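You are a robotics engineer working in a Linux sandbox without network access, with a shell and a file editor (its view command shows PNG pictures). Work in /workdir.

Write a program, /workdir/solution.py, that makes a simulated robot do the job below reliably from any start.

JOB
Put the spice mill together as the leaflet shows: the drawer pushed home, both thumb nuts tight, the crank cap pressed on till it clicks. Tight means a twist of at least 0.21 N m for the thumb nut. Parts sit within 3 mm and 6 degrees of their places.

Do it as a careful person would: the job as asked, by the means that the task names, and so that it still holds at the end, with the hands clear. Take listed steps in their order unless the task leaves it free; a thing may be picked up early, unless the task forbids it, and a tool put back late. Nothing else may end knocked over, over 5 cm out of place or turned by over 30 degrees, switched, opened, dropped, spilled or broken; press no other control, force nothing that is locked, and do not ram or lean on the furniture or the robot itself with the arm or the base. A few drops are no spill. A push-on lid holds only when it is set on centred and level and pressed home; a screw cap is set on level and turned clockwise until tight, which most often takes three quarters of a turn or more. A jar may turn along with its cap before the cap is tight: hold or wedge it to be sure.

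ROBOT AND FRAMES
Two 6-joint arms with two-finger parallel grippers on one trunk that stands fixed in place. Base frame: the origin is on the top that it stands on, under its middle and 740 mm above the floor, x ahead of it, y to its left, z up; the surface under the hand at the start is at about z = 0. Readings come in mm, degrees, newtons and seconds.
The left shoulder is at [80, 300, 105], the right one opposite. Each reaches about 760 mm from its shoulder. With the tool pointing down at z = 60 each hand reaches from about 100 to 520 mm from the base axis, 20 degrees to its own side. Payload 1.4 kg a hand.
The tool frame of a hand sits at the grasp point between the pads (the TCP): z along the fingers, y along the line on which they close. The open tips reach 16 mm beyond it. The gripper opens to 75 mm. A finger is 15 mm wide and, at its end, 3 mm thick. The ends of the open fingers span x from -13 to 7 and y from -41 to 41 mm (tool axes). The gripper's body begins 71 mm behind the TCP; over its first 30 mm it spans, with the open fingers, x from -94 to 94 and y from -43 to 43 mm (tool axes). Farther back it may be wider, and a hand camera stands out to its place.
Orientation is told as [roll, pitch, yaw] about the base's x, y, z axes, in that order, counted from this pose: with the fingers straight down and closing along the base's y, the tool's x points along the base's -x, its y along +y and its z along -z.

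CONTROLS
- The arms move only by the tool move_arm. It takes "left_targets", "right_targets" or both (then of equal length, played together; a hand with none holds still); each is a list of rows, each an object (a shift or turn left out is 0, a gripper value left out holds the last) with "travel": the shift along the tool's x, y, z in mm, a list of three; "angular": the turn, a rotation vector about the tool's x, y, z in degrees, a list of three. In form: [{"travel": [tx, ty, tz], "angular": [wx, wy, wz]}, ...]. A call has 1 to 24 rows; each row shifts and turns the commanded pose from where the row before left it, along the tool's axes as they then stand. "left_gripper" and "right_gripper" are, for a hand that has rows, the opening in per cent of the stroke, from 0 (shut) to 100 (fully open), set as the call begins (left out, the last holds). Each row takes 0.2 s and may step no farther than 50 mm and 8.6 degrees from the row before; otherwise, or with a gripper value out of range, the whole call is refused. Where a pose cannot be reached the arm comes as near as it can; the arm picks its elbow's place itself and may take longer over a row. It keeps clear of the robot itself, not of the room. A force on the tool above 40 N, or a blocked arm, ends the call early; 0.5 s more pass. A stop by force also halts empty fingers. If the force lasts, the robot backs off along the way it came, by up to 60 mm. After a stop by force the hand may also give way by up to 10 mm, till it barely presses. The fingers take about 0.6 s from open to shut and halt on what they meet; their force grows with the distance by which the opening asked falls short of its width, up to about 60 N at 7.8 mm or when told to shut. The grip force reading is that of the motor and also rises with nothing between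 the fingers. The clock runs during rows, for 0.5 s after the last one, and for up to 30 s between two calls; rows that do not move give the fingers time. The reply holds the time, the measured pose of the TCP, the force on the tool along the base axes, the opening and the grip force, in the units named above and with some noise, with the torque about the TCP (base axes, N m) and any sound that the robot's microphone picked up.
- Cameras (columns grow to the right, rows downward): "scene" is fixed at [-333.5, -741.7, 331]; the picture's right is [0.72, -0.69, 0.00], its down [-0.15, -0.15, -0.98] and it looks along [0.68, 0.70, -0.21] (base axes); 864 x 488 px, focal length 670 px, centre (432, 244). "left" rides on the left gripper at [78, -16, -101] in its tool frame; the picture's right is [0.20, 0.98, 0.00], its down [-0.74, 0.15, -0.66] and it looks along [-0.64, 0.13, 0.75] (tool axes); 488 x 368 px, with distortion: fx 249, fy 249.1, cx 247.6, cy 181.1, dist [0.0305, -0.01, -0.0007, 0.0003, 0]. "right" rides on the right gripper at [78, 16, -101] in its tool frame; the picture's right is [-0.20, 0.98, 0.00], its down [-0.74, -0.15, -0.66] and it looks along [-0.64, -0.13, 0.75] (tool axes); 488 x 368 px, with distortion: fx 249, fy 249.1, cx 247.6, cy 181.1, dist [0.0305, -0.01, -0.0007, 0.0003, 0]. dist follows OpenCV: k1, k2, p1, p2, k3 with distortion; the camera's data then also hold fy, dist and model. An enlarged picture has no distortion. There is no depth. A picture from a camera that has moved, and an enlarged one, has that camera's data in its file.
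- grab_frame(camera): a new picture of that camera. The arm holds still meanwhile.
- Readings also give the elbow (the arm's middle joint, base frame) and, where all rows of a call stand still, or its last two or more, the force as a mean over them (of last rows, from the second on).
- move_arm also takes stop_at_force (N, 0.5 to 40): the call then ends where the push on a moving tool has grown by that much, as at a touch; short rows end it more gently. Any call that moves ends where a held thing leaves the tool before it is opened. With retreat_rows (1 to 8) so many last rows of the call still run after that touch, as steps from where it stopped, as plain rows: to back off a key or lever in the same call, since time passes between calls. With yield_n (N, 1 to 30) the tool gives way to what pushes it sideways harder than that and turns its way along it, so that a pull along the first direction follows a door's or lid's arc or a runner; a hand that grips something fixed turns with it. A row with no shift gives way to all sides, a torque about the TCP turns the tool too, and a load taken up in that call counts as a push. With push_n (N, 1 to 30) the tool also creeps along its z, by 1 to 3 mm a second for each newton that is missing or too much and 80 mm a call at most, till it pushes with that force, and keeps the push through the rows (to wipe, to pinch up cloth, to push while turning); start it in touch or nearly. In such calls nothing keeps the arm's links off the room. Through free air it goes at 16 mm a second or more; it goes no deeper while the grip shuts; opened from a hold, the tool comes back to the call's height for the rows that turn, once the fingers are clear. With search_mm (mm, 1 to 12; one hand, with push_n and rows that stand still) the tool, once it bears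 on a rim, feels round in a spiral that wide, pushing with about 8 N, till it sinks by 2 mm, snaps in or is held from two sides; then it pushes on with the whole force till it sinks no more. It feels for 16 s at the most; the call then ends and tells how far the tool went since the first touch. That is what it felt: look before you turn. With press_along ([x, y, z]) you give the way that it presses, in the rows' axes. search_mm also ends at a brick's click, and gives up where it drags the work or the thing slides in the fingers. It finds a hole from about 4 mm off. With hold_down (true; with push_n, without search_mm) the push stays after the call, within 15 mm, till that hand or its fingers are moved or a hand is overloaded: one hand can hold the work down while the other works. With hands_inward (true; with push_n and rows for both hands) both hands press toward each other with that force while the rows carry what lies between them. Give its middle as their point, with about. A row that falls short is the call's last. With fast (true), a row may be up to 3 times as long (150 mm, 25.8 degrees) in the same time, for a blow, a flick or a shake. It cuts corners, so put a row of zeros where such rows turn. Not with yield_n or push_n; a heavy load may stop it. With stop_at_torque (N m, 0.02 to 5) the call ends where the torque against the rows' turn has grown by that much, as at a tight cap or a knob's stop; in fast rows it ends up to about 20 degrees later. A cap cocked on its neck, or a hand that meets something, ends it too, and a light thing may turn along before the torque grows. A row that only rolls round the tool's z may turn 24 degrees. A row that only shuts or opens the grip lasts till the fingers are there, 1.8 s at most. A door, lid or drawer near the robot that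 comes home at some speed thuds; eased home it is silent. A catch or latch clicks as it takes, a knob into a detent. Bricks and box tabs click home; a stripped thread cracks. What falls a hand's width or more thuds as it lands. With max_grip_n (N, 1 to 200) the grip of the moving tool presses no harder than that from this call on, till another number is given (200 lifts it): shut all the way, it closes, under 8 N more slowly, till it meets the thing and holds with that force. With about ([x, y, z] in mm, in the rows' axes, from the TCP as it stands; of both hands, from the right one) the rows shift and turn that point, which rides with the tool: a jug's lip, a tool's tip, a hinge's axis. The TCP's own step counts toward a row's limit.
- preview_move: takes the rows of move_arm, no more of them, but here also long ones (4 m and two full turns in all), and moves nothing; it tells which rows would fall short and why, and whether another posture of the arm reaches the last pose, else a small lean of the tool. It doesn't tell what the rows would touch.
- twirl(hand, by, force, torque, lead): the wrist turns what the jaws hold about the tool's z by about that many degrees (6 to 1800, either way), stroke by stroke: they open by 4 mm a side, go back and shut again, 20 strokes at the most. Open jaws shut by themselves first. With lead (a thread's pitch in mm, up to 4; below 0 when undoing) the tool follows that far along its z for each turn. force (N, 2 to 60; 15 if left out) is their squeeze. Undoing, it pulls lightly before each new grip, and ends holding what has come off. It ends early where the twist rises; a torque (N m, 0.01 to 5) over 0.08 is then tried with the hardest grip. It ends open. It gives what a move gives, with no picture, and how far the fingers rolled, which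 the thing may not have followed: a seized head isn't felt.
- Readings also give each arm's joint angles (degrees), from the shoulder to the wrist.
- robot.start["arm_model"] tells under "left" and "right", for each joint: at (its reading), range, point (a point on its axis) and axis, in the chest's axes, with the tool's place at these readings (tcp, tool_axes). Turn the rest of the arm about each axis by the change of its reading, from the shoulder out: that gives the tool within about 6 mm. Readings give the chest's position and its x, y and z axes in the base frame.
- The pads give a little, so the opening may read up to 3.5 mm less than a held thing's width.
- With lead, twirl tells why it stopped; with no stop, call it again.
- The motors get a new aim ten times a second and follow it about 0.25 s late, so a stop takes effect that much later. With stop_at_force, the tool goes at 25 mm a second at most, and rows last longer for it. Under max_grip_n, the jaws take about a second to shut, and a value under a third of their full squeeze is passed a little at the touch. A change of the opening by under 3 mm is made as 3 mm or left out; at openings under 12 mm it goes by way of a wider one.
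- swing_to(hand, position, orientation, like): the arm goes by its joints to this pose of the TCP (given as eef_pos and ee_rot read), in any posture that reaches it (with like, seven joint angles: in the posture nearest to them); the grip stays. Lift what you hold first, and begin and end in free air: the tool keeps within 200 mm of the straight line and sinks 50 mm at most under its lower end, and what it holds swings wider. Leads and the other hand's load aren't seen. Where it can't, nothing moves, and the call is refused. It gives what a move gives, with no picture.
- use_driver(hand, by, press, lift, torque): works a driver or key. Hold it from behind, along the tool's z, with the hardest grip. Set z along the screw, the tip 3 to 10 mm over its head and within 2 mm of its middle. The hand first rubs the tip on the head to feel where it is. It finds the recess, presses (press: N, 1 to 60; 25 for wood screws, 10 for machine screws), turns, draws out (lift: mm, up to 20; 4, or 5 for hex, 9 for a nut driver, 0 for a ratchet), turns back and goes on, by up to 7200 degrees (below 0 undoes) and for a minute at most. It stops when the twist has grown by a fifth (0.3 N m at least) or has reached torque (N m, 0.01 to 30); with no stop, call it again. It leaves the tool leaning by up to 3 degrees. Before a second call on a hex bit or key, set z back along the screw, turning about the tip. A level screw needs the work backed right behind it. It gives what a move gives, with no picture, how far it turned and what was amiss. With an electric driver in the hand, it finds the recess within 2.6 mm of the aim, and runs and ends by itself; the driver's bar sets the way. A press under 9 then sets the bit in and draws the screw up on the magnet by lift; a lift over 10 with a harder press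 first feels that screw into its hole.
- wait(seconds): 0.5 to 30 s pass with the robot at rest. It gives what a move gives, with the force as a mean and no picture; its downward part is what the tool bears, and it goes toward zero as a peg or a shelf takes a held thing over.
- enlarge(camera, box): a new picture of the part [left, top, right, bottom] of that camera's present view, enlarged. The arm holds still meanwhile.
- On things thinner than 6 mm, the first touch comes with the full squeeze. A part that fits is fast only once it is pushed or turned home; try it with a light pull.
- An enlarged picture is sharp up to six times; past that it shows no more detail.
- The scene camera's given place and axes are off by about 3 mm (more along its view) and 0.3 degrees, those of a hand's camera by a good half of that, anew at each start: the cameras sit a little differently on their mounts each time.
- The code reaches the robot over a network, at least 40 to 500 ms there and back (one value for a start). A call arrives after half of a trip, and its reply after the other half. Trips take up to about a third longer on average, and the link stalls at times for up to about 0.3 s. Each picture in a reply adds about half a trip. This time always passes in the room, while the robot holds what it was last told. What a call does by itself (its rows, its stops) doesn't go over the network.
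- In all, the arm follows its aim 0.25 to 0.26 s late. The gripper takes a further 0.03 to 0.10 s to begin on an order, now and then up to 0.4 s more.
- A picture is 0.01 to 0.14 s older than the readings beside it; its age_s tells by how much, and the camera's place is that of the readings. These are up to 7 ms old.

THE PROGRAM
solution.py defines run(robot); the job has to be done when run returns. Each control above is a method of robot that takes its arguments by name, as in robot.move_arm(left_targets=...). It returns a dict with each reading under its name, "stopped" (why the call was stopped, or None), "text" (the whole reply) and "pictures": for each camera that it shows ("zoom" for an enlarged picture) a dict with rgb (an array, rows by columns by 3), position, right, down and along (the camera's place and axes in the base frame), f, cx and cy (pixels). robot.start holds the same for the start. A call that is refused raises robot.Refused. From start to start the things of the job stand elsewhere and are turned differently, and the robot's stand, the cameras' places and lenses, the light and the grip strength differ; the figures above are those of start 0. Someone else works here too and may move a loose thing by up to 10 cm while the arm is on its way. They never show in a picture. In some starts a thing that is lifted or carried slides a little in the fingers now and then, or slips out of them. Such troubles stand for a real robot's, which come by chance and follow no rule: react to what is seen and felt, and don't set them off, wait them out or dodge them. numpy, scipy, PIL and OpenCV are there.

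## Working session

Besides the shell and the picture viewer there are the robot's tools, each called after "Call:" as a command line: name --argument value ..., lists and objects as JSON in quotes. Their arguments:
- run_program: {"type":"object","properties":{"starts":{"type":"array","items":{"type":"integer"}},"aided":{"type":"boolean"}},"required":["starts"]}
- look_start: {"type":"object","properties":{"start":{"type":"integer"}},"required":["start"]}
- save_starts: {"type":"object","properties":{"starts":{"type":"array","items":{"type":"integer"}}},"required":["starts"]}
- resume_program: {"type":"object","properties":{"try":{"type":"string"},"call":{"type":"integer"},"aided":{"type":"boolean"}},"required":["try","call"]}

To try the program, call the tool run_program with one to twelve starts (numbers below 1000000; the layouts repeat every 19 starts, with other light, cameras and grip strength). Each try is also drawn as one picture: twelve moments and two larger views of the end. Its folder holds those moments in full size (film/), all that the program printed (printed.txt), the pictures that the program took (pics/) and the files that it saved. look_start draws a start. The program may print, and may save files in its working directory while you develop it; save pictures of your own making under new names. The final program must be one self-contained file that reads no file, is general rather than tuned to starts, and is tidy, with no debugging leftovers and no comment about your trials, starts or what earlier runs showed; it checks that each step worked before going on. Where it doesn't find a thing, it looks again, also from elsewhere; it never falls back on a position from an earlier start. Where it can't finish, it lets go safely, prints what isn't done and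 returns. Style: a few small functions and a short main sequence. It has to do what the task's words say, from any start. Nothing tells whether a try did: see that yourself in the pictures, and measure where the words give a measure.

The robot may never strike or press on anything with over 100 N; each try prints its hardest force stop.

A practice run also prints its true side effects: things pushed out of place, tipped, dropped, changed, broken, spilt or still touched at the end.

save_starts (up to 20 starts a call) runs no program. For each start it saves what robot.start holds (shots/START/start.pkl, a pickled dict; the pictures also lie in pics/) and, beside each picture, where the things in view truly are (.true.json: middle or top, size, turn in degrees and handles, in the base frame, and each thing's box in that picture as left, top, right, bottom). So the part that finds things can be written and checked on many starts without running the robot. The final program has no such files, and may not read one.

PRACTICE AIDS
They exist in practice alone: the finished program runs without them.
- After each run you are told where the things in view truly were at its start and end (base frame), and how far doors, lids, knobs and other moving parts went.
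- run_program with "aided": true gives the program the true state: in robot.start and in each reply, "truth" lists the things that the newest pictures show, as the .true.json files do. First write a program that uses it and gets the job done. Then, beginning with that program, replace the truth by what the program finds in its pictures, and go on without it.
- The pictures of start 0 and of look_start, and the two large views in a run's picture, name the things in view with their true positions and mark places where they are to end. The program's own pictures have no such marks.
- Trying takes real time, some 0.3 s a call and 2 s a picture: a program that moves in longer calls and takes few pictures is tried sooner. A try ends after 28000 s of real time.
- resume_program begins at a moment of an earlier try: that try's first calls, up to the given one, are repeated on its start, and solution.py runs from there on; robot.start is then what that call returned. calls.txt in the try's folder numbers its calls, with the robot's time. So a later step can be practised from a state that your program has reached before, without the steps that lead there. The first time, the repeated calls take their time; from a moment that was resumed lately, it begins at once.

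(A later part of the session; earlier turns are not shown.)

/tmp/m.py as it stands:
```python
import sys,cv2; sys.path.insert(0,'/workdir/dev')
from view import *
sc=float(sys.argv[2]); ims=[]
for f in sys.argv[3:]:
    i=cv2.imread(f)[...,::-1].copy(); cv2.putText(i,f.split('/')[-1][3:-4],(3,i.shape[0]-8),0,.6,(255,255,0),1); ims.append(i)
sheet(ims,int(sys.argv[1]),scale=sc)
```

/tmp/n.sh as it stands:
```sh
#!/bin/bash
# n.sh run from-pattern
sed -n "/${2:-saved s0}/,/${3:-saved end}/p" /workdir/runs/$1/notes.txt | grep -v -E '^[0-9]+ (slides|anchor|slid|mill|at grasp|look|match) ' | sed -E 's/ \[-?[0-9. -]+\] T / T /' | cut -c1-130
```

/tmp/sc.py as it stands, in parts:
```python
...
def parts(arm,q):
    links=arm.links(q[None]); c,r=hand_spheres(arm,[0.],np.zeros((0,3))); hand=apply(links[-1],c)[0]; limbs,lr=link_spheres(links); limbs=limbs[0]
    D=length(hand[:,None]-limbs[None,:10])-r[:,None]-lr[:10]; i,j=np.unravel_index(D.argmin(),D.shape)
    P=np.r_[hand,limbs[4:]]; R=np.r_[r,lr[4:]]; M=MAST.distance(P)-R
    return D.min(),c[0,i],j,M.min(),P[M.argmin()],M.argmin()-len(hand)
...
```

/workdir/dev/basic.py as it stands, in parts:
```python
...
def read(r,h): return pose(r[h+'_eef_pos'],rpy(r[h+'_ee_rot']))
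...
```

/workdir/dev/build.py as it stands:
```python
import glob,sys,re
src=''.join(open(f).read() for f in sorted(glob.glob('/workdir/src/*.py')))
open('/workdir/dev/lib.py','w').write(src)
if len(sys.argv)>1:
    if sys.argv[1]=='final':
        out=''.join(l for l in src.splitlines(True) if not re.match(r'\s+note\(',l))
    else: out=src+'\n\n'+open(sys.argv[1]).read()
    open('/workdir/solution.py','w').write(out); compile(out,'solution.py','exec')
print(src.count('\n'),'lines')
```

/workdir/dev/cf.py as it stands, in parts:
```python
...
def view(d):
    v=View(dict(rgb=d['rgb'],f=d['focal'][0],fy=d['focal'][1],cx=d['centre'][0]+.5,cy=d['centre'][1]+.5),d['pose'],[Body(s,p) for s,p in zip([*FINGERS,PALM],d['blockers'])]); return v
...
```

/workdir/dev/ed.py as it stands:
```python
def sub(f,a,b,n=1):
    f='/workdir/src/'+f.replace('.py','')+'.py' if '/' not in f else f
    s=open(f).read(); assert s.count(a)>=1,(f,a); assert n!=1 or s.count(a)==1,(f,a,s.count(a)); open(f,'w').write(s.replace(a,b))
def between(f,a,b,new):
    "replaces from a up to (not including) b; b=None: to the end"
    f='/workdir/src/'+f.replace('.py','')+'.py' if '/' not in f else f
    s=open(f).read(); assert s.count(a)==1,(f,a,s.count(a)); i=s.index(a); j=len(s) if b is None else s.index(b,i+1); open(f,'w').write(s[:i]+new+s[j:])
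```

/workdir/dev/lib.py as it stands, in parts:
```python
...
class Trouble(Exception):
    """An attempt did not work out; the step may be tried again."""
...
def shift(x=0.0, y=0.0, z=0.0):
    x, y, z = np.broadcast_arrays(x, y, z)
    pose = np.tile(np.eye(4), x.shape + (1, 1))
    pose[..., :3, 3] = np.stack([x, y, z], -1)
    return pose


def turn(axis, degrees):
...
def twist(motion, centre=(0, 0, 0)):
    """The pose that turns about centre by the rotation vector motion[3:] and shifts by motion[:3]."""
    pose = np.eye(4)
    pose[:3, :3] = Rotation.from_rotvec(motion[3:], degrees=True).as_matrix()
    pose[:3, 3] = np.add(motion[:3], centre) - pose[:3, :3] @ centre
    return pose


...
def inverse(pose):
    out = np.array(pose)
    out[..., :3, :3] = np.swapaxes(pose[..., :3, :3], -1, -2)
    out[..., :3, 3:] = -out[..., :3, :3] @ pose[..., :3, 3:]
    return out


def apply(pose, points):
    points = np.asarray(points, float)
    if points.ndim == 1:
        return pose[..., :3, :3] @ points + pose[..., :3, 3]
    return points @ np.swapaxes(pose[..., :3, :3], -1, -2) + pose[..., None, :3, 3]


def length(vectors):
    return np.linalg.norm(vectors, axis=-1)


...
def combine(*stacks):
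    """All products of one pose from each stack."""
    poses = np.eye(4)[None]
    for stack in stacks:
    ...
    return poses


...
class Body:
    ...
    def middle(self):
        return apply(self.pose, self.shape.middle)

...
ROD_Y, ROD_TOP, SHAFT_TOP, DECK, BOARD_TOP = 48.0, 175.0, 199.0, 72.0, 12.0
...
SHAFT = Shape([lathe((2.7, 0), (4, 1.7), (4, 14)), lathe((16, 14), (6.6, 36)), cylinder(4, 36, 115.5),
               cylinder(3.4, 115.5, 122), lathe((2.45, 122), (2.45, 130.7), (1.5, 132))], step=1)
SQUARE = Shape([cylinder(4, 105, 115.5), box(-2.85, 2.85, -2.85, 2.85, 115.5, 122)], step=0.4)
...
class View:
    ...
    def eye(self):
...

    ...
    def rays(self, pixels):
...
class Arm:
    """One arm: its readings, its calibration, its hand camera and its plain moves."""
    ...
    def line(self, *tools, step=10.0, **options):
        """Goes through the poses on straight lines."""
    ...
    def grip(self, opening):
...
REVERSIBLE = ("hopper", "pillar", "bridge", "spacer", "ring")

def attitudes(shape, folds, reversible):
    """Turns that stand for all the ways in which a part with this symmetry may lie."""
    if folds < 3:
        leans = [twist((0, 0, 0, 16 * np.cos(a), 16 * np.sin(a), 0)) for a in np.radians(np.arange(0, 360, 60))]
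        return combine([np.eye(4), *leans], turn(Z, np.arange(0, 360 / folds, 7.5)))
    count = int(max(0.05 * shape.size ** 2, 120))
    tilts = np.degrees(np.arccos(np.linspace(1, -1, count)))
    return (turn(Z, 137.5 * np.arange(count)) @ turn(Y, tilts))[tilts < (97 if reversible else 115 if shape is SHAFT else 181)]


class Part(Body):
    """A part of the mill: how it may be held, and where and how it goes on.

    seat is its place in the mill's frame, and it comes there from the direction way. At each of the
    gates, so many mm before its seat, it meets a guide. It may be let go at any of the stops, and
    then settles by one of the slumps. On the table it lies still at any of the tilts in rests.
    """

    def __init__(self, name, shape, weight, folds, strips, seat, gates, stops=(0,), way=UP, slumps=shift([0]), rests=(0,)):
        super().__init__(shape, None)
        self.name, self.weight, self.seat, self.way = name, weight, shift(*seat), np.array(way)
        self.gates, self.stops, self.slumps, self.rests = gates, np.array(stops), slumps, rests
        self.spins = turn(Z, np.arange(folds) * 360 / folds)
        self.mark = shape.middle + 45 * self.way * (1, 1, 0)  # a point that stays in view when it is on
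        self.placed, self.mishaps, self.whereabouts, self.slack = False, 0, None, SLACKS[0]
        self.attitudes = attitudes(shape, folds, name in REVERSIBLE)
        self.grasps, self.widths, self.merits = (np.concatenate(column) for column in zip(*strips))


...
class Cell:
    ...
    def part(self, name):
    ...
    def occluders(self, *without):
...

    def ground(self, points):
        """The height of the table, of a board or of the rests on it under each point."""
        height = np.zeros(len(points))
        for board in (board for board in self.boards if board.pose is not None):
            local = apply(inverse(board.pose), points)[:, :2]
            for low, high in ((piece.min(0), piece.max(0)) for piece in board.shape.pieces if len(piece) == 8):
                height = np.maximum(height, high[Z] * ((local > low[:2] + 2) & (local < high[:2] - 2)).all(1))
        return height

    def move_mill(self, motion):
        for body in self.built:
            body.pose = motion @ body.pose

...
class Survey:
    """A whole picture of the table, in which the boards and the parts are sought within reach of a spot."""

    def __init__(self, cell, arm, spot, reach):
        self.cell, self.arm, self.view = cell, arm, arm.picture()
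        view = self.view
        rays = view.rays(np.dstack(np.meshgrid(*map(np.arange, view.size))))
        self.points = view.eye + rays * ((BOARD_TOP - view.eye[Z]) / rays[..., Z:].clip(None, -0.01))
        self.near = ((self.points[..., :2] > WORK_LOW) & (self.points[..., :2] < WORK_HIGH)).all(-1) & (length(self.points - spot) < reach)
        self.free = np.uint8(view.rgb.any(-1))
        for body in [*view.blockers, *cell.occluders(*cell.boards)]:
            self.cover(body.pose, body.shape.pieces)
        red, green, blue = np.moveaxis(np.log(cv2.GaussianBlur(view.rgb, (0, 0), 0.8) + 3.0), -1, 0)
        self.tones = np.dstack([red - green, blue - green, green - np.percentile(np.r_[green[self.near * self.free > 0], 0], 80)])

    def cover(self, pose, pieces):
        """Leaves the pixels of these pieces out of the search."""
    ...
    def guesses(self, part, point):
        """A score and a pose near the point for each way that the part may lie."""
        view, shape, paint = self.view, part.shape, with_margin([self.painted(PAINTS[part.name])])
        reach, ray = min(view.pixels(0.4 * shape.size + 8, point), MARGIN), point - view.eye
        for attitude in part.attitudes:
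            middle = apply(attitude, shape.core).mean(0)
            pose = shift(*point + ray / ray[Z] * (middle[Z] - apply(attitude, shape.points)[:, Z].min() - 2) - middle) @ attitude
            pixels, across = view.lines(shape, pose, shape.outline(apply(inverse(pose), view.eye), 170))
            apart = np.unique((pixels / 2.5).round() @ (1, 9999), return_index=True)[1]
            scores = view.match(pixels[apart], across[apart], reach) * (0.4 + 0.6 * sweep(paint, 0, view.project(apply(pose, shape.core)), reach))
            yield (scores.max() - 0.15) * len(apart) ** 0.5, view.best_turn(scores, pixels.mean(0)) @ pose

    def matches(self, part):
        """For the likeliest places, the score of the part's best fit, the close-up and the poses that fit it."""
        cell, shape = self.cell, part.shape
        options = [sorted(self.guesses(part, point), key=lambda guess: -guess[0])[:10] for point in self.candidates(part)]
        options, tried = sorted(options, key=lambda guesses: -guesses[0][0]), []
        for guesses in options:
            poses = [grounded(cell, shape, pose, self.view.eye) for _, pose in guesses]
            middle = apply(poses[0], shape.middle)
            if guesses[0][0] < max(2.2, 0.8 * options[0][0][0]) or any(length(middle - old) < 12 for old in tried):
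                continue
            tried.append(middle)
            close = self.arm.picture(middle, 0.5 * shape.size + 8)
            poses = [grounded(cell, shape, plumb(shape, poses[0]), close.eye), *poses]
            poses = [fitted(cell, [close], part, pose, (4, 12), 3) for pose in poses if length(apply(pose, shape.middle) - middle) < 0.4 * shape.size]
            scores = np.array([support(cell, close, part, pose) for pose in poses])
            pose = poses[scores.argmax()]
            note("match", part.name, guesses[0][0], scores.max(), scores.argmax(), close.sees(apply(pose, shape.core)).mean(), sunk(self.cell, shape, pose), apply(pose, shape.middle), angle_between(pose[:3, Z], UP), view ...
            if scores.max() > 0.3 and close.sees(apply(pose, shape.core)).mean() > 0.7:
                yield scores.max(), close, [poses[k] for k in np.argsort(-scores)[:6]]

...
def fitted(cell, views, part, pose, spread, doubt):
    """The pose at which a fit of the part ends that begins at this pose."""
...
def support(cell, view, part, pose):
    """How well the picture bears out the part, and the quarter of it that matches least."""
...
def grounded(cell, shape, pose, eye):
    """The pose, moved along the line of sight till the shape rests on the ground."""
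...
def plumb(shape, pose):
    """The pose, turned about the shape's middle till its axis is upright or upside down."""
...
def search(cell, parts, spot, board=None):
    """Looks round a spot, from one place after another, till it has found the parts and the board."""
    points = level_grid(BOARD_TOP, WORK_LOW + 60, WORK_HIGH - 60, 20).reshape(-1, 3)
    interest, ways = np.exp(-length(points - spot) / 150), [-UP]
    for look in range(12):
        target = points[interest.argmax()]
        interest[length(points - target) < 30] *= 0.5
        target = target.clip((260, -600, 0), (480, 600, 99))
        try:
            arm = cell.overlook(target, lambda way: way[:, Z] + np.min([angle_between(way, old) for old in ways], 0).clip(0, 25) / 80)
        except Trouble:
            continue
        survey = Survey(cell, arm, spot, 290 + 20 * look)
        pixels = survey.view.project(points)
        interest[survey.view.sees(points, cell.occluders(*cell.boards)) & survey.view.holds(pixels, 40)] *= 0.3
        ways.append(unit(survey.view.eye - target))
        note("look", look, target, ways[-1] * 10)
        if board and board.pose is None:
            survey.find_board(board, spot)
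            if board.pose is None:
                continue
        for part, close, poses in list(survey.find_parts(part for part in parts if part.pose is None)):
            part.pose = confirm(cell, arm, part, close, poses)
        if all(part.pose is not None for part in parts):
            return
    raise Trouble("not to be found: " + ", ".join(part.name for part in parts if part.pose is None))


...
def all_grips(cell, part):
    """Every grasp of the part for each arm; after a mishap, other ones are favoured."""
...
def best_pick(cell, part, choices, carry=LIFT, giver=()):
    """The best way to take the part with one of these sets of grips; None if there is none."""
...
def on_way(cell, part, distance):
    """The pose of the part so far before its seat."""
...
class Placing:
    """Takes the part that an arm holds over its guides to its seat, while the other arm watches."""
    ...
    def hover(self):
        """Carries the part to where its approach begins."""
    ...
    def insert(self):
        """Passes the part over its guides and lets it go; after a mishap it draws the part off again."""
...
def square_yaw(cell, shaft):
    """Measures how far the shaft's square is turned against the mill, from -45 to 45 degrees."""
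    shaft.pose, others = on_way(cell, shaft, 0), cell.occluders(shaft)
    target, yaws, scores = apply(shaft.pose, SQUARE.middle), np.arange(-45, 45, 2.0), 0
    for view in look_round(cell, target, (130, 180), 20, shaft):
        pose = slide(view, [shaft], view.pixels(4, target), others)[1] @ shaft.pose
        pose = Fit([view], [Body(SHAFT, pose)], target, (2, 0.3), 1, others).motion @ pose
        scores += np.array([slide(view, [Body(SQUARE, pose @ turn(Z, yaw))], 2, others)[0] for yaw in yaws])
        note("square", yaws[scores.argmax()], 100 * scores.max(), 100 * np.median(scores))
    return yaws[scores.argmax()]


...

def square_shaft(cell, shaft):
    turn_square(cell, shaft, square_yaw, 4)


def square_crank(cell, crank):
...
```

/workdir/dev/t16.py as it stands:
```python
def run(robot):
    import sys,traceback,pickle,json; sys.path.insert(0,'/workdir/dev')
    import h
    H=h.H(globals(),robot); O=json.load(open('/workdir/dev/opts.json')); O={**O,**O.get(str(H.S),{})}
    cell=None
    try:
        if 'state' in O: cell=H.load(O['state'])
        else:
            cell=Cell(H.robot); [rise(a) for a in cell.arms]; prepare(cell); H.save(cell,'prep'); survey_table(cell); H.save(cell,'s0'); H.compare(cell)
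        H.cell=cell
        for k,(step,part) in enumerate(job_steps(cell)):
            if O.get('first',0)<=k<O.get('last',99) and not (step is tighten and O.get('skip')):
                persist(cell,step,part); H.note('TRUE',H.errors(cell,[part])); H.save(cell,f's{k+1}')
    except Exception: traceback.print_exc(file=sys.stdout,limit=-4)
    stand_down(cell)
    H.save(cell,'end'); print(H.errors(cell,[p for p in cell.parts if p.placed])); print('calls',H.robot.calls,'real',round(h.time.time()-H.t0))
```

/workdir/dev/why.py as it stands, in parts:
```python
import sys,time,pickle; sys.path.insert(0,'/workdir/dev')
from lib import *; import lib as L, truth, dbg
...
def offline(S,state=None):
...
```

```bash
cd /workdir; /tmp/n.sh 058_start13 "saved s15" | head -90; grep -E "bush" runs/058_start15/notes.txt | head -40 | cut -c1-120
```

```text
584 == saved s15 cpu 193 real 1213 clock 991.10
590 square -21.00 62.70 45.39
590 square -19.00 124.46 77.58
590 pick shaft right -0.31 [ 0.5 0.5 -0.7] -0.74
597 fit shaft 1 [56.2] T [1 0 0] 0/0
599 fit shaft 1 [58.2] T [1 0 1] 0/0
602 gripped 3.70 6.50 59.80 [-3.3 -0.5 -1.3 0.2 -0.5 0.1]
611 square -17.00 60.95 40.23
611 square -17.00 124.75 77.79
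611 pick shaft right -0.31 [ 0.5 0.5 -0.7] -0.74
618 fit shaft 1 [53.9] T [2 0 0] 0/0
620 fit shaft 1 [50.8] T [1 0 1] 0/0
622 gripped 4.60 6.50 60.20 [-0.  0.5 -0. -0.1 0.3 0.3]
631 square -31.00 61.97 40.67
631 square -31.00 124.62 79.05
631 pick shaft right -0.31 [ 0.5 0.5 -0.7] -0.74
638 fit shaft 1 [49.3] T [0 0 1] 0/0
640 fit shaft 1 [53.9] T [ 0 -1  0] 0/0
642 gripped 4.60 6.50 59.90 [ 0.  0.7 0.5 -0. -0.2 -0.2]
651 square -17.00 63.14 48.12
651 square -17.00 126.67 75.76
651 pick shaft right -0.31 [ 0.5 0.5 -0.7] -0.74
658 fit shaft 1 [52.5] T [ 2 -1  0] 0/0
660 fit shaft 1 [49.4] T [2 0 0] 0/0
662 gripped 4.60 6.50 59.90 [-0.  0.2 0.3 -0.  0. -0.1]
671 square -31.00 63.78 44.42
671 square -31.00 123.67 80.48
671 pick shaft right -0.31 [ 0.5 0.5 -0.7] -0.74
678 fit shaft 1 [52.9] T [1 0 0] 0/0
680 fit shaft 1 [61.5] T [1 0 1] 0/0
684 gripped 4.60 6.50 59.90 [ 0.7 -0.8 -0.5 0.1 0.2 0. ]
693 square -17.00 63.65 39.58
693 square -17.00 126.78 77.92
693 pick shaft right -0.31 [ 0.5 0.5 -0.7] -0.74
700 fit shaft 1 [56.] T [1 0 1] 0/0
702 fit shaft 1 [49.3] T [2 0 0] 0/0
705 gripped 4.60 6.50 60.50 [ 0.5 0.8 0.3 0.1 0.2 -0. ]
708 TROUBLE shaft the shaft does not stay square with the mill 
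710 TROUBLE shaft the left arm finds no place to look from 
710 TROUBLE shaft the left arm finds no place to look from 
710 TROUBLE shaft the left arm finds no place to look from 
710 TROUBLE shaft the left arm finds no place to look from 
710 TROUBLE shaft the left arm finds no place to look from 
710 TROUBLE shaft the left arm finds no place to look from 
710 TROUBLE shaft the left arm finds no place to look from 
710 TROUBLE shaft the left arm finds no place to look from 
710 == saved end cpu 238 real 1462 clock 1203.50
80 match bush 3.31 0.31 3 1.00 0.51 [263.3 265.4 13.5] 136.94
88 confirm bush 6 0.23 3.32 -0.10 [262.3 263.4  9.4] 8.92
103 match bush 3.56 0.37 10 1.00 2.00 [263.3 265.2 12.1] 136.23
112 confirm bush 5 0.25 5.31 1.98 [261.6 265.8 10.9] 151.63
119 match bush 4.04 0.30 6 1.00 0.54 [259.6 266.1  9.5] 56.93
126 match bush 3.13 0.25 6 1.00 -0.42 [263.5 264.4 10.3] 16.75
130 match bush 3.07 0.26 8 0.80 -0.38 [262.3 260.2 12. ] 75.71
133 match bush 3.64 0.32 6 1.00 0.40 [262.7 264.6 13.6] 138.01
136 confirm bush 5 0.21 8.62 -0.56 [261.2 265.6  9.1] 180.00
143 match bush 2.81 0.23 8 0.63 -0.91 [269.8 262.2 12.6] 78.92
146 match bush 3.44 0.21 7 0.75 0.30 [257.3 261.7 11.3] 75.41
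266 match bush 3.76 0.29 1 1.00 0.44 [262.9 263.3 13.6] 136.60
270 match bush 3.74 0.51 6 1.00 0.88 [263. 265.3 11.1] 89.98
273 confirm bush 6 0.52 0.30 1.09 [262.7 265.3 10.9] 90.08
273 pick bush left 21.86 [ 0.1 0.3 -0.9] 0.31
279 fit bush 1 [49.4] [ 0.1 0.  0.5 0.1 -0. -0.5] T [ 0 -1  2] 90/90
281 fit bush 1 [54.6] [ 0.7 -0.3 -0.3 0. -0.  0. ] T [ 1 -1  1] 90/90
286 fit bush 1 [55.4] [ 0.1 0.2 0.1 -0.4 0.1 0.4] T [0 0 1] 90/90
290 fit bush 1 [58.] [ 0.7 0.  0.1 0.1 -0.1 -0. ] T [ 0 -1 -1] 0/0
296 fit bush 12 [36.4 59.6] [-0.4 -0.6 -0.9 0.5 1.4 0. ] T [0 0 1] 1/0
303 result bush [62.9 64.3] [ 0.1 0.4 0. -0.1 -0.1 0. ] T [ 1 -1  0] 0/0
303 TRUE bush [0 1 0] t0 mill [371.0, 110.0] -90.0
327 guide bush 0.59 [ 0.1 0.5 0. -0.4 0.3 0. ]
```

```bash
cd /workdir; for f in runs/0{4[0-9],5[0-8]}*/notes.txt; do if grep -q " square " $f; then echo "== $f"; sed -n '/ square /,/saved s16/p' $f | grep -E " square |pick shaft|gripped|TROUBLE" | awk '{ if ($2=="square") {n++; if (n%2==0) printf "yaw %s | ", $3} else if ($2=="pick") printf "%s %s %s %s %s %s ", $4,$5,$6,$7,$8,$9; else if ($2=="gripped") printf "gap %s -> ", $3; else printf "TROUBLE "}' | cut -c1-420; echo; fi; done; tail -3 runs/058_start13/texts.txt | cut -c1-900
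```

```text
== runs/048_start8/notes.txt
yaw -29.00 | right 3.91 [ 0.7 0.2 -0.7] gap 6.60 -> yaw -1.00 | 

== runs/049_start29/notes.txt
yaw -43.00 | right 4.01 [ 0.7 0.2 -0.7] gap 6.40 -> yaw -1.00 | 

== runs/052_start30/notes.txt
yaw 3.00 | 

== runs/053_start19/notes.txt
yaw 43.00 | left 3.66 [ 0.5 -0.5 -0.7] gap 4.50 -> yaw -3.00 | 

== runs/053_start20/notes.txt
yaw -1.00 | 

== runs/055_start24/notes.txt
yaw -11.00 | left 3.79 [ 0.5 -0.5 -0.7] gap 6.50 -> yaw -1.00 | 

== runs/056_start21/notes.txt
yaw 1.00 | 

== runs/056_start25/notes.txt
yaw -45.00 | left -0.64 [ 0.5 -0.5 -0.7] gap 4.60 -> yaw -1.00 | 

== runs/056_start26/notes.txt
yaw 29.00 | left -0.61 [ 0.5 -0.5 -0.7] gap 4.60 -> yaw 11.00 | left -0.61 [ 0.5 -0.5 -0.7] gap 6.40 -> yaw 1.00 | 

== runs/056_start28/notes.txt
yaw 19.00 | right -0.10 [ 0.7 0.2 -0.7] gap 4.50 -> yaw 1.00 | 

== runs/057_start12/notes.txt
yaw 37.00 | left -0.41 [ 0.5 -0.5 -0.7] gap 4.60 -> yaw 9.00 | left -0.41 [ 0.5 -0.5 -0.7] gap 3.70 -> yaw -5.00 | left -0.41 [ 0.5 -0.5 -0.7] gap 3.70 -> yaw 1.00 | 

== runs/057_start28/notes.txt
yaw 21.00 | right -0.10 [ 0.7 0.2 -0.7] gap 4.50 -> yaw -3.00 | 

== runs/058_start13/notes.txt
yaw -19.00 | right -0.31 [ 0.5 0.5 -0.7] gap 3.70 -> yaw -17.00 | right -0.31 [ 0.5 0.5 -0.7] gap 4.60 -> yaw -31.00 | right -0.31 [ 0.5 0.5 -0.7] gap 4.60 -> yaw -17.00 | right -0.31 [ 0.5 0.5 -0.7] gap 4.60 -> yaw -31.00 | right -0.31 [ 0.5 0.5 -0.7] gap 4.60 -> yaw -17.00 | right -0.31 [ 0.5 0.5 -0.7] gap 4.60 -> TROUBLE TROUBLE TROUBLE TROUBLE TROUBLE TROUBLE TROUBLE TROUBLE TROUBLE 

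== runs/058_start15/notes.txt
yaw -3.00 | 

708 move_arm {} clock: 1221.6 | left_eef_pos: [269.5, 398.2, 309.4] | left_ee_rot: [0.4, -57.4, 24.7] | left_force: [1.0, -0.3, 0.5] | left_ft_torque: [0.0, -0.03, 0.01] | left_finger_gap: 60.6 | left_finger_force: 0.0 | left_joint angles: [-24.9, -37.6, 0.0, 101.5, 58.7, 90.2, -0.1] | left_elbow: [-68.0, 240.9, 314.0] | right_eef_pos: [369.9, -123.8, 237.0] | right_ee_rot: [-2.7, -49.0, 65.0] | right_force: [0.3, 0.1, -1.0] | right_ft_torque: [0.0, -0.04, -0.04] | right_finger_gap: 19.5 | right_finger_force: 0.0 | right_joint angles: [19.4, -7.2, 0.0, 95.3, 51.4, 59.7, -32.9] | right_elbow: [47.0, -304.0, 367.0] | right joints allow a turn about the tool's z of: [160.0, -80.0] | chest position: [0.2, -0.0, 105.2] | chest axes: [[1.0, 0.0, 0.0], [0.0, 1.0, 0.0], [0.0, 0.0, 1.0]]
709 move_arm {} clock: 1225.6 | left_eef_pos: [269.5, 398.2, 309.2] | left_ee_rot: [0.4, -57.4, 24.7] | left_force: [0.9, -0.2, 1.0] | left_ft_torque: [0.02, 0.0, 0.01] | left_finger_gap: 60.6 | left_finger_force: 0.0 | left_joint angles: [-24.9, -37.6, 0.0, 101.5, 58.7, 90.2, -0.1] | left_elbow: [-68.0, 240.1, 314.0] | right_eef_pos: [269.1, -397.7, 311.4] | right_ee_rot: [-0.1, -58.3, -24.8] | right_force: [-0.1, -0.7, 1.2] | right_ft_torque: [0.0, 0.0, 0.05] | right_finger_gap: 19.5 | right_finger_force: 0.0 | right_joint angles: [-25.1, -38.2, 0.0, 101.8, 58.1, 89.9, -0.2] | right_elbow: [-69.9, -239.0, 312.9] | right joints allow a turn about the tool's z of: [130.0, -130.0] | chest position: [0.2, -0.0, 105.2] | chest axes: [[1.0, 0.0, 0.0], [0.0, 1.0, 0.0], [0.0, 0.0, 1.0]]
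710 swing_to {'hand': 'right', 'position': [266.66074974494353, -398.6581826010216, 306.3651029320142], 'orientation': [0.3819879833173864, -57.47617382659214, -26.153317638891505]} clock: 1226.4 | left_eef_pos: [269.5, 398.2, 309.2] | left_ee_rot: [0.4, -57.4, 24.7] | left_force: [0.0, 0.1, 0.8] | left_ft_torque: [-0.02, 0.01, 0.03] | left_finger_gap: 60.6 | left_finger_force: 0.1 | left_joint angles: [-24.9, -37.6, 0.0, 101.6, 58.7, 90.2, -0.1] | left_elbow: [-68.0, 240.1, 314.0] | right_eef_pos: [268.8, -398.1, 310.1] | right_ee_rot: [-0.1, -58.1, -24.9] | right_force: [0.3, 0.9, 0.2] | right_ft_torque: [0.01, -0.02, 0.0] | right_finger_gap: 19.5 | right_finger_force: 0.0 | right_joint angles: [-25.3, -38.2, 0.0, 102.0, 58.1, 89.8, -0.2] | right_elbow: [-69.9, -239.0, 312.9] | chest position: [0.2, -0.0, 105.2] | chest axes: [[1.0, 0.0, 0.0], [0.0, 1.0, 0.0], [0.0, 0.0, 1.0]]
```

```bash
cd /workdir/runs/058_start15; python3 /tmp/m.py 4 0.9 fit0080_bush* fit0088_bush* fit0103_bush* fit0112_bush* fit0119_bush* fit0133_bush* fit0266_bush* fit0270_bush*
```

```text
(no output)
```

View /tmp/a.png

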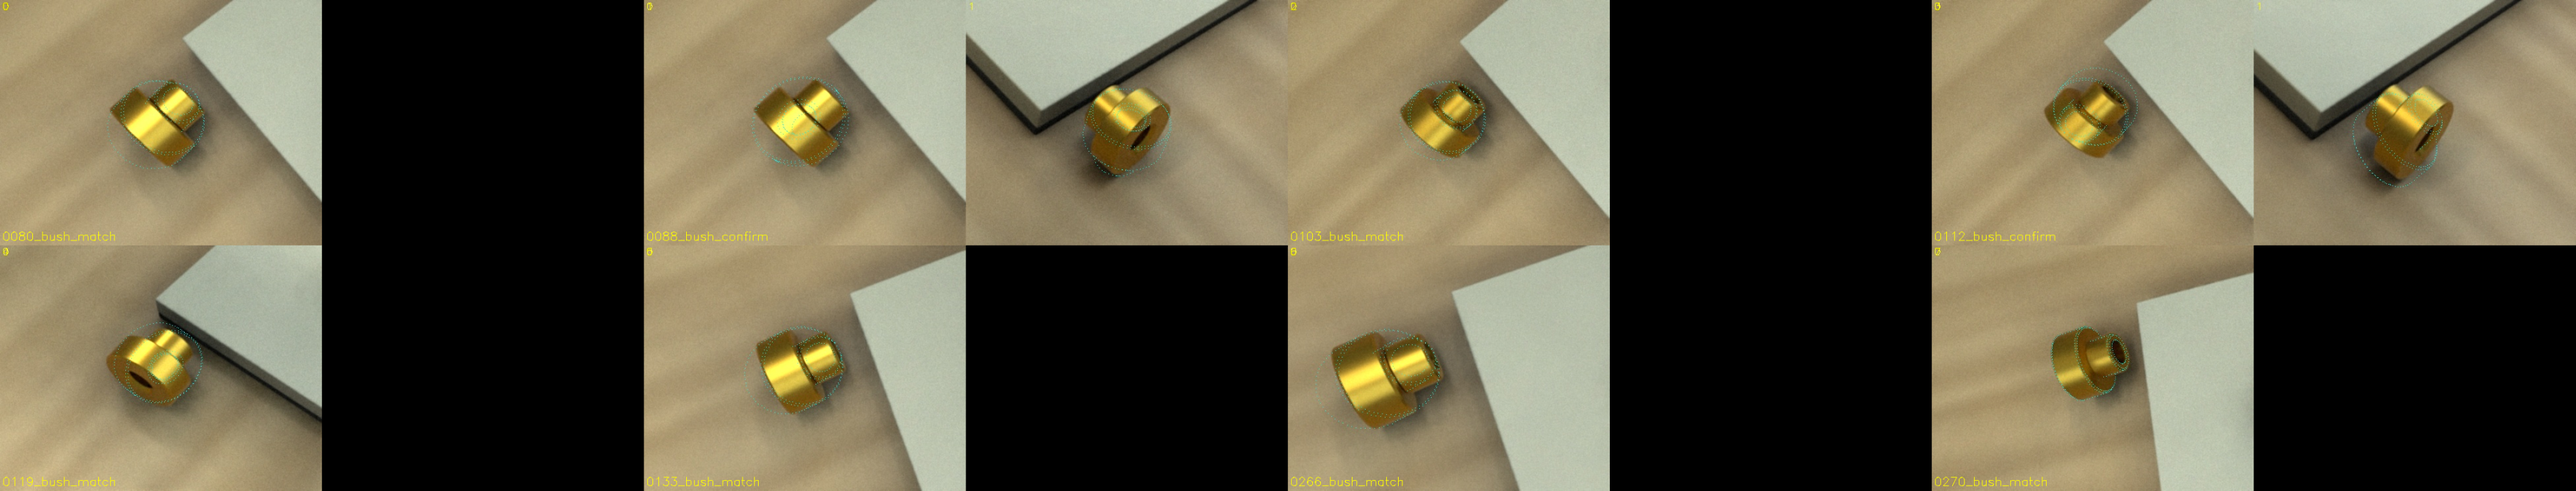

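```bash
cd /workdir; python3 - <<'E'
import re,glob,sys
sys.path.insert(0,'dev')
MILL={s:((337.5 if s<2 else 387.5),y) for s,y in enumerate([10,110,110,-40,10,110,10,10,-190,-190,-190,60,60,-90,-40,110,110,10,110])}
for f in sorted(glob.glob('runs/0[3-5]*/texts.txt')):
    S=int(f.split('start')[1].split('/')[0].split('_')[0]); L=open(f).read().split('\n'); 
    for i,l in enumerate(L):
        m=re.search(r'in row (\d+) \((\w+) hand\): the held thing left',l)
        if m:
            h=m[2]; pos=lambda l:eval(re.search(h+r'_eef_pos: (\[.*?\])',l)[1]); clk=lambda l:float(re.search(r'clock: ([\d.]+)',l)[1])
            p=pos(l); j=i-1
            while '_gripper' not in L[j].split('clock')[0] and j>0: j-=1
            g=pos(L[j]); print(f.split('/')[1],l.split()[0],'row',m[1],'calls since grip',i-j,'dt',round(clk(l)-clk(L[j]),1),'from mill',[round(p[0]-MILL[S%19][0]),round(p[1]-MILL[S%19][1]),round(p[2])],'from grip',[round(a-b) for a,b in zip(p,g)])
E
```

```text
033_start3 360 row 5 calls since grip 3 dt 6.2 from mill [-5, -43, 196] from grip [-4, 10, 8]
047_start8 283 row 6 calls since grip 1 dt 1.9 from mill [102, 425, 108] from grip [12, 0, 62]
048_start4 272 row 9 calls since grip 3 dt 4.6 from mill [129, -358, 230] from grip [48, 28, 158]
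048_start8 420 row 7 calls since grip 5 dt 17.3 from mill [-30, 329, 158] from grip [86, 592, 120]
049_start22 507 row 7 calls since grip 1 dt 2.1 from mill [-6, -52, 197] from grip [-2, 6, 3]
049_start29 155 row 3 calls since grip 7 dt 16.6 from mill [-11, 6, 121] from grip [104, -204, 65]
049_start29 548 row 5 calls since grip 6 dt 11.3 from mill [2, 61, 184] from grip [21, 19, -8]
053_start19 133 row 7 calls since grip 3 dt 6.4 from mill [-15, 376, 98] from grip [8, -47, 52]
053_start19 219 row 6 calls since grip 3 dt 4.7 from mill [-87, 248, 140] from grip [24, 6, 98]
053_start19 908 row 6 calls since grip 1 dt 1.9 from mill [-9, -230, 80] from grip [-5, 1, 42]
056_start21 668 row 1 calls since grip 3 dt 3.5 from mill [14, -369, 88] from grip [3, 0, 49]
056_start25 311 row 6 calls since grip 3 dt 3.9 from mill [134, 353, 144] from grip [21, -40, 100]
056_start25 339 row 12 calls since grip 3 dt 5.2 from mill [101, 212, 237] from grip [-22, -159, 196]
056_start26 420 row 10 calls since grip 3 dt 5.2 from mill [25, 151, 299] from grip [10, -48, 241]
056_start26 454 row 4 calls since grip 3 dt 3.8 from mill [143, 97, 139] from grip [8, -12, 93]
056_start26 589 row 5 calls since grip 1 dt 1.5 from mill [-106, -272, 86] from grip [2, -5, 41]
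057_start28 698 row 8 calls since grip 3 dt 5.7 from mill [42, -168, 180] from grip [27, 124, 129]
057_start28 730 row 7 calls since grip 3 dt 5.9 from mill [61, -226, 214] from grip [1, 13, 170]
```

```bash
cd /workdir; cat > /tmp/e4.py <<'E'
import sys; sys.path.insert(0,'/workdir/dev')
from ed import *
between('50_cell','    def ground(self, points):','    def move_mill','''    def ground(self, points):
        """The height of the table, a board, a rest on it, or the mill's deck or base under each point."""
        height = np.zeros(len(points))
        for body in (body for body in (*self.boards, self.mill) if body.pose is not None):
            local = apply(inverse(body.pose), points)
            for low, high in ((piece.min(0), piece.max(0)) for piece in body.shape.pieces if len(piece) == 8):
                over = ((local > low + (2, 2, -25)) & (local < high + (-2, -2, 999))).all(1)
                height = np.maximum(height, high[Z] * over)
        return height

''')
sub('65_survey','''        self.points = view.eye + rays * ((BOARD_TOP - view.eye[Z]) / rays[..., Z:].clip(None, -0.01))
''','''        low, high = (view.eye + rays * ((height - view.eye[Z]) / rays[..., Z:].clip(None, -0.01)) for height in (BOARD_TOP, DECK))
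        self.points = np.where(cell.ground(high.reshape(-1, 3)).reshape(*high.shape[:2], 1) > DECK - 1, high, low)
''')
sub('65_survey','''cell.occluders(*cell.boards)]:
            self.cover(body.pose, body.shape.pieces)
''','''cell.occluders(*cell.boards, on_mill and cell.mill)]:
            self.cover(body.pose, body.shape.pieces)
''')
sub('65_survey','''    """A whole picture of the table, in which the boards and the parts are sought within reach of a spot."""

    def __init__(self, cell, arm, spot, reach):''','''    """A whole picture, in which the boards and the parts are sought within reach of a spot, if need be also on the mill."""

    def __init__(self, cell, arm, spot, reach, on_mill):''')
sub('65_survey','Survey(cell, arm, spot, 290 + 20 * look)','Survey(cell, arm, spot, 290 + 20 * look, parts[0].mishaps > 0)')
sub('65_survey','''        for attitude in part.attitudes:
''','''        for attitude in attitudes(part):
''')
between('45_parts','def attitudes(','class Part(','''def attitudes(part):
    """Turns that stand for all the ways in which the part may lie; a flat one tumbles only in a mishap."""
    if len(part.spins) < 3:
        yaws = turn(Z, np.arange(0, 360 / len(part.spins), 7.5))
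        leans = [twist((0, 0, 0, 16 * np.cos(a), 16 * np.sin(a), 0)) for a in np.radians(np.arange(0, 360, 60))]
        tumbles = [*turn(Y, [90, 270]), *turn(X, [90, 180, 206])] if part.mishaps else []
        return np.concatenate([combine([np.eye(4), *leans], yaws), *(yaws @ tumble for tumble in tumbles)])
    count = int(max(0.05 * part.shape.size ** 2, 120))
    tilts = np.degrees(np.arccos(np.linspace(1, -1, count)))
    steepest = 97 if part.name in REVERSIBLE else 115 if part.shape is SHAFT else 181
    return (turn(Z, 137.5 * np.arange(count)) @ turn(Y, tilts))[tilts < steepest]


''')
sub('45_parts','''        self.attitudes = attitudes(shape, folds, name in REVERSIBLE)
''','')
between('65_survey','''            poses = [grounded(cell, shape, plumb(shape, poses[0]), close.eye), *poses]''','''            pose = poses[scores.argmax()]''','''            poses, scores = self.fit_each(part, close, [plumb(shape, poses[0]), *poses], middle)
            if scores.max() < 0.45 and len(part.spins) > 2 and shape.size < 60:
                lying = combine(shift(*middle), turn(Z, np.arange(0, 360, 20)), turn(Y, 90), shift(*-shape.middle))
                poses, scores = self.fit_each(part, close, [*(poses[k] for k in np.argsort(-scores)[:4]), *lying], middle)
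''')
sub('65_survey','''    def matches(self, part):''','''    def fit_each(self, part, close, poses, middle):
        """Fits the part in the close-up from those of the poses that are near the middle. Gives poses and scores."""
        cell, shape = self.cell, part.shape
        poses = [fitted(cell, [close], part, grounded(cell, shape, pose, close.eye), (4, 12), 3)
                 for pose in poses if length(apply(pose, shape.middle) - middle) < 0.4 * shape.size]
        return poses, np.array([support(cell, close, part, pose) for pose in poses])

    def matches(self, part):''')
sub('85_finish','''    return yaws[scores.argmax()]
''','''    shaft.pose = shaft.pose @ turn(Z, yaws[scores.argmax()])
    return yaws[scores.argmax()]
''')
sub('90_main','''def square_shaft(cell, shaft):
''','''def square_shaft(cell, shaft):
    """Turns the shaft so that the crank fits. The pads have to meet its square on the flats, or they would turn it."""
    shaft.spins, shaft.mark = turn(Z, [0, 90, 180, 270]), SQUARE.middle
''')
E
python3 /tmp/e4.py; python3 dev/build.py; cat > /tmp/sq.py <<'E'
import sys; sys.path.insert(0,'/workdir/dev')
from why import *
for S in (0,1,3,4,5,8,11,13):
    cell=offline(S)
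    for p in cell.parts[:12]: p.pose,p.placed=on_way(cell,p,0),True
    sh=cell.part('shaft'); sh.spins=turn(Z,[0,90,180,270]); out=[]
    for yaw in range(-45,46,10):
        sh.pose=on_way(cell,sh,0)@turn(Z,yaw)
        carry=cell.mill.pose@turn(Z,np.linspace(0,-yaw,5)[1:])@inverse(cell.mill.pose)
        p=best_pick(cell,sh,all_grips(cell,sh),carry)
        out.append('-' if not p else f'{p.arm.name[0]}{p.rating:.1f}')
    print(S,*out)
E
python3 /tmp/sq.py
```

```text
2068 lines
0 l-0.4 l-0.4 l-0.4 l-0.4 l-0.4 l-0.4 l-0.4 l-0.4 l-0.4 l-0.4
1 l-0.0 l-0.0 l-0.0 l-0.1 l-0.1 l-0.1 l-0.1 l-0.1 l-0.1 l-0.0
3 r-0.5 r-0.5 r-0.5 r-0.5 r-0.6 r-0.5 r-0.5 r-0.5 r-0.5 r-0.5
4 l-0.6 l-0.6 l-0.6 l-0.7 l-0.7 l-0.7 l-0.7 l-0.7 l-0.6 l-0.6
5 l-0.3 l-0.3 l-0.3 l-0.3 l-0.3 l-0.3 l-0.3 l-0.3 l-0.3 l-0.3
8 l-1.9 r-1.0 r-0.1 r-0.1 r-0.1 r-0.1 r-0.1 r-0.1 r-0.1 r-0.1
11 l-0.5 l-0.5 l-0.5 l-0.5 l-0.5 l-0.5 l-0.5 l-0.5 l-0.5 l-0.5
13 r-0.4 r-0.4 r-0.4 r-0.4 r-0.4 r-0.4 r-0.4 r-0.4 r-0.4 r-0.4
```

```bash
cd /workdir; cat > /tmp/e5.py <<'E'
import sys; sys.path.insert(0,'/workdir/dev')
from ed import *
sub('50_cell','''            local = apply(inverse(body.pose), points)
            for low, high in ((piece.min(0), piece.max(0)) for piece in body.shape.pieces if len(piece) == 8):
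                over = ((local > low + (2, 2, -25)) & (local < high + (-2, -2, 999))).all(1)
                height = np.maximum(height, high[Z] * over)
''','''            local = apply(inverse(body.pose), points)[..., :2]
            for low, high in ((piece.min(0), piece.max(0)) for piece in body.shape.pieces if len(piece) == 8):
                height = np.maximum(height, high[Z] * ((local > low[:2] + 2) & (local < high[:2] - 2)).all(-1))
''')
sub('50_cell','height = np.zeros(len(points))','height = np.zeros(points.shape[:-1])')
sub('65_survey','cell.ground(high.reshape(-1, 3)).reshape(*high.shape[:2], 1) > DECK - 1','cell.ground(high)[..., None] >= DECK')
sub('/workdir/dev/t16.py','''        H.cell=cell
''','''        H.cell=cell
        drops=dict(O.get('drop',{})); hover=Placing.hover
        def hover2(pl):
            hover(pl)
            if pl.part.name in drops:
                d=drops.pop(pl.part.name); a=pl.arm; a.line(shift(*d)@a.tool); a.grip(a.gap+16); raise Trouble('test drop')
        Placing.hover=hover2; Arm.has_lost_load=property(lambda s: s.load and (abs(s.gap-s.holding_gap)>4 or "left the tool" in s.reply["text"]))
''')
E
python3 /tmp/e5.py; echo '{"skip":1,"14":{"drop":{"bush":[25,-22,0],"nut":[-40,0,-20]}}}' > dev/opts.json; python3 dev/build.py dev/t16.py
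```

```text
2067 lines
```

Call:
run_program --starts '[14,16]' --aided true

```text
start 14: the program ran to its end; ended at 1493 s after 885 calls; force stops 0; side effects: none; picture: runs/059_start14/film.png
truly, at the start (base frame, mm): spice drawer middle [293.0, 292.0, 35.0], turned -112.0 degrees; burr shaft middle [426.0, 198.0, 78.0], turned -76.0 degrees; ring burr middle [454.0, 366.0, 31.0], turned -85.0 degrees; copper hopper middle [347.0, 142.0, 32.0], turned -116.0 degrees; black pillar middle [468.0, -364.0, 48.0], turned -92.0 degrees; black pillar middle [466.0, -424.0, 48.0], turned -92.0 degrees; bridge bar middle [270.0, -306.0, 24.0], turned -92.0 degrees; white spacer middle [365.0, -386.0, 19.0], turned 132.0 degrees; red grind ring middle [168.0, -406.0, 5.0], turned 165.0 degrees; mill crank middle [405.0, -302.0, 41.0], turned -92.0 degrees; thumb nut middle [436.0, -225.0, 19.0], turned -60.0 degrees; thumb nut middle [481.0, -327.0, 19.0], turned 107.0 degrees; red crank cap middle [490.0, -257.0, 21.0], turned 100.0 degrees; cream burr board middle [377.0, 276.0, 14.0], turned -90.0 degrees; cream parts board middle [369.0, -340.0, 13.0], turned -92.0 degrees; mill body middle [371.0, -40.0, 87.0], turned -90.0 degrees
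truly, at the end (base frame, mm): spice drawer middle [360.0, -41.0, 35.0], turned -90.0 degrees; ring burr middle [386.0, -39.0, 91.0], turned -90.0 degrees; copper hopper middle [385.0, -39.0, 128.0], turned -160.0 degrees; black pillar middle [387.0, 8.0, 116.0], turned -111.0 degrees; black pillar middle [387.0, -88.0, 116.0], turned -6.0 degrees; bridge bar middle [386.0, -40.0, 157.0], turned -90.0 degrees; white spacer middle [387.0, -41.0, 168.0], turned 157.0 degrees; red grind ring middle [386.0, -41.0, 179.0], turned -39.0 degrees; mill crank middle [387.0, -78.0, 203.0], turned -90.0 degrees; thumb nut middle [387.0, -88.0, 173.0], turned -38.0 degrees; thumb nut middle [387.0, 8.0, 173.0], turned 121.0 degrees; red crank cap middle [387.0, -42.0, 201.0], turned -179.0 degrees; cream parts board middle [369.0, -340.0, 13.0], turned -92.0 degrees; cream burr board middle [377.0, 276.0, 14.0], turned -90.0 degrees
calls 139 cpu 69 real 211 board [ 1 -1] | board [3 2] | drawer [1 0 0] | bush [0 0 0] | shaft [1 0 0] | burr [ 2 -1  0] | hopper [0 0 0] | pillar [3 2 0] | pillar [3 1 0] | bridge [2 2 0] | nut [3 2 0] | nut [1 0 0] | spacer [3 1 0] | ring [4 1 6] | crank [3 2 0] | cap [3 2 0]
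bush: the bush has slipped out of the fingers
nut: the nut has slipped out of the fingers
ring: the right arm has met something on its way
drawer [ 0 -1 -1] t0 y0 | bush [0 0 0] t0 | shaft [ 0 -1  0] t1 | burr [0 1 0] t0 y0 | hopper [-2  1  0] t0 | pillar [  0 -96   0] t0 | pillar [0 0 0] t0 | bridge [0 0 1] t0 y0 | nut [0 0 6] t0 | nut [ 0 96  6] t0 | spacer [ 0 -1  1] t1 | ring [ 0 -1  0] t3 | crank [ 0 -3 -1] t3 y0 | cap [ 0 -2  1] t1 mill [370.0, -40.0] -90.0
calls 885 real 1540

start 16: the program ran to its end; ended at 1560 s after 763 calls; force stops 0; side effects: none; picture: runs/059_start16/film.png
truly, at the start (base frame, mm): spice drawer middle [242.0, 411.0, 35.0], turned 22.0 degrees; burr shaft middle [493.0, 310.0, 78.0], turned 137.0 degrees; ring burr middle [424.0, 519.0, 31.0], turned -55.0 degrees; copper hopper middle [362.0, 300.0, 36.0], turned -75.0 degrees; black pillar middle [475.0, -216.0, 48.0], turned -86.0 degrees; black pillar middle [480.0, -276.0, 48.0], turned -86.0 degrees; bridge bar middle [273.0, -179.0, 24.0], turned -86.0 degrees; white spacer middle [342.0, -149.0, 19.0], turned -67.0 degrees; red grind ring middle [180.0, -142.0, 5.0], turned 117.0 degrees; mill crank middle [407.0, -160.0, 41.0], turned -86.0 degrees; thumb nut middle [426.0, -84.0, 19.0], turned -173.0 degrees; thumb nut middle [352.0, -89.0, 19.0], turned 50.0 degrees; red crank cap middle [515.0, -282.0, 21.0], turned -126.0 degrees; cream parts board middle [374.0, -202.0, 13.0], turned -86.0 degrees; cream burr board middle [373.0, 410.0, 14.0], turned -90.0 degrees; mill body middle [371.0, 110.0, 87.0], turned -90.0 degrees
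truly, at the end (base frame, mm): spice drawer middle [360.0, 110.0, 35.0], turned -89.0 degrees; brass bush middle [387.0, 110.0, 73.0], turned 179.0 degrees; burr shaft middle [387.0, 110.0, 133.0], turned 91.0 degrees; ring burr middle [386.0, 110.0, 91.0], turned -90.0 degrees; copper hopper middle [387.0, 111.0, 128.0], turned -158.0 degrees; black pillar middle [387.0, 62.0, 116.0], turned -29.0 degrees; bridge bar middle [387.0, 111.0, 157.0], turned -90.0 degrees; white spacer middle [387.0, 110.0, 168.0], turned -37.0 degrees; red grind ring middle [387.0, 110.0, 179.0], turned 54.0 degrees; mill crank middle [387.0, 74.0, 203.0], turned -90.0 degrees; thumb nut middle [387.0, 158.0, 173.0], turned -172.0 degrees; thumb nut middle [387.0, 62.0, 173.0], turned 90.0 degrees; red crank cap middle [387.0, 110.0, 201.0], turned -111.0 degrees; cream burr board middle [373.0, 410.0, 14.0], turned -90.0 degrees; cream parts board middle [374.0, -202.0, 13.0], turned -86.0 degrees; mill body middle [370.0, 110.0, 87.0], turned -90.0 degrees
calls 164 cpu 121 real 322 board [1 0] | board [ 1 -2] | drawer [1 0 0] | bush [ 1 -1  0] | shaft [1 1 0] | burr [2 0 0] | hopper [ 1 -1  0] | pillar [ 0 -1  0] | pillar [ 0 -1  0] | bridge [ 0 -2  0] | nut [1 0 0] | nut [ 0 -1  0] | spacer [ 0 -1  0] | ring [ 0 -1  0] | crank [ 0 -2  0] | cap [ 1 -2  0]
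ring: the ring is not where it was
drawer [ 0  0 -1] t0 y1 | bush [0 0 0] t0 | shaft [0 0 0] t0 | burr [0 0 0] t0 y0 | hopper [0 1 0] t0 | pillar [  0 -96   0] t0 | pillar [0 0 0] t0 | bridge [0 1 1] t0 y0 | nut [  0 -96   6] t0 | nut [0 0 6] t0 | spacer [0 0 1] t2 | ring [0 0 0] t3 | crank [ 0 -1 -1] t3 y0 | cap [0 0 1] t0 mill [370.0, 110.0] -90.0
calls 763 real 1553
```

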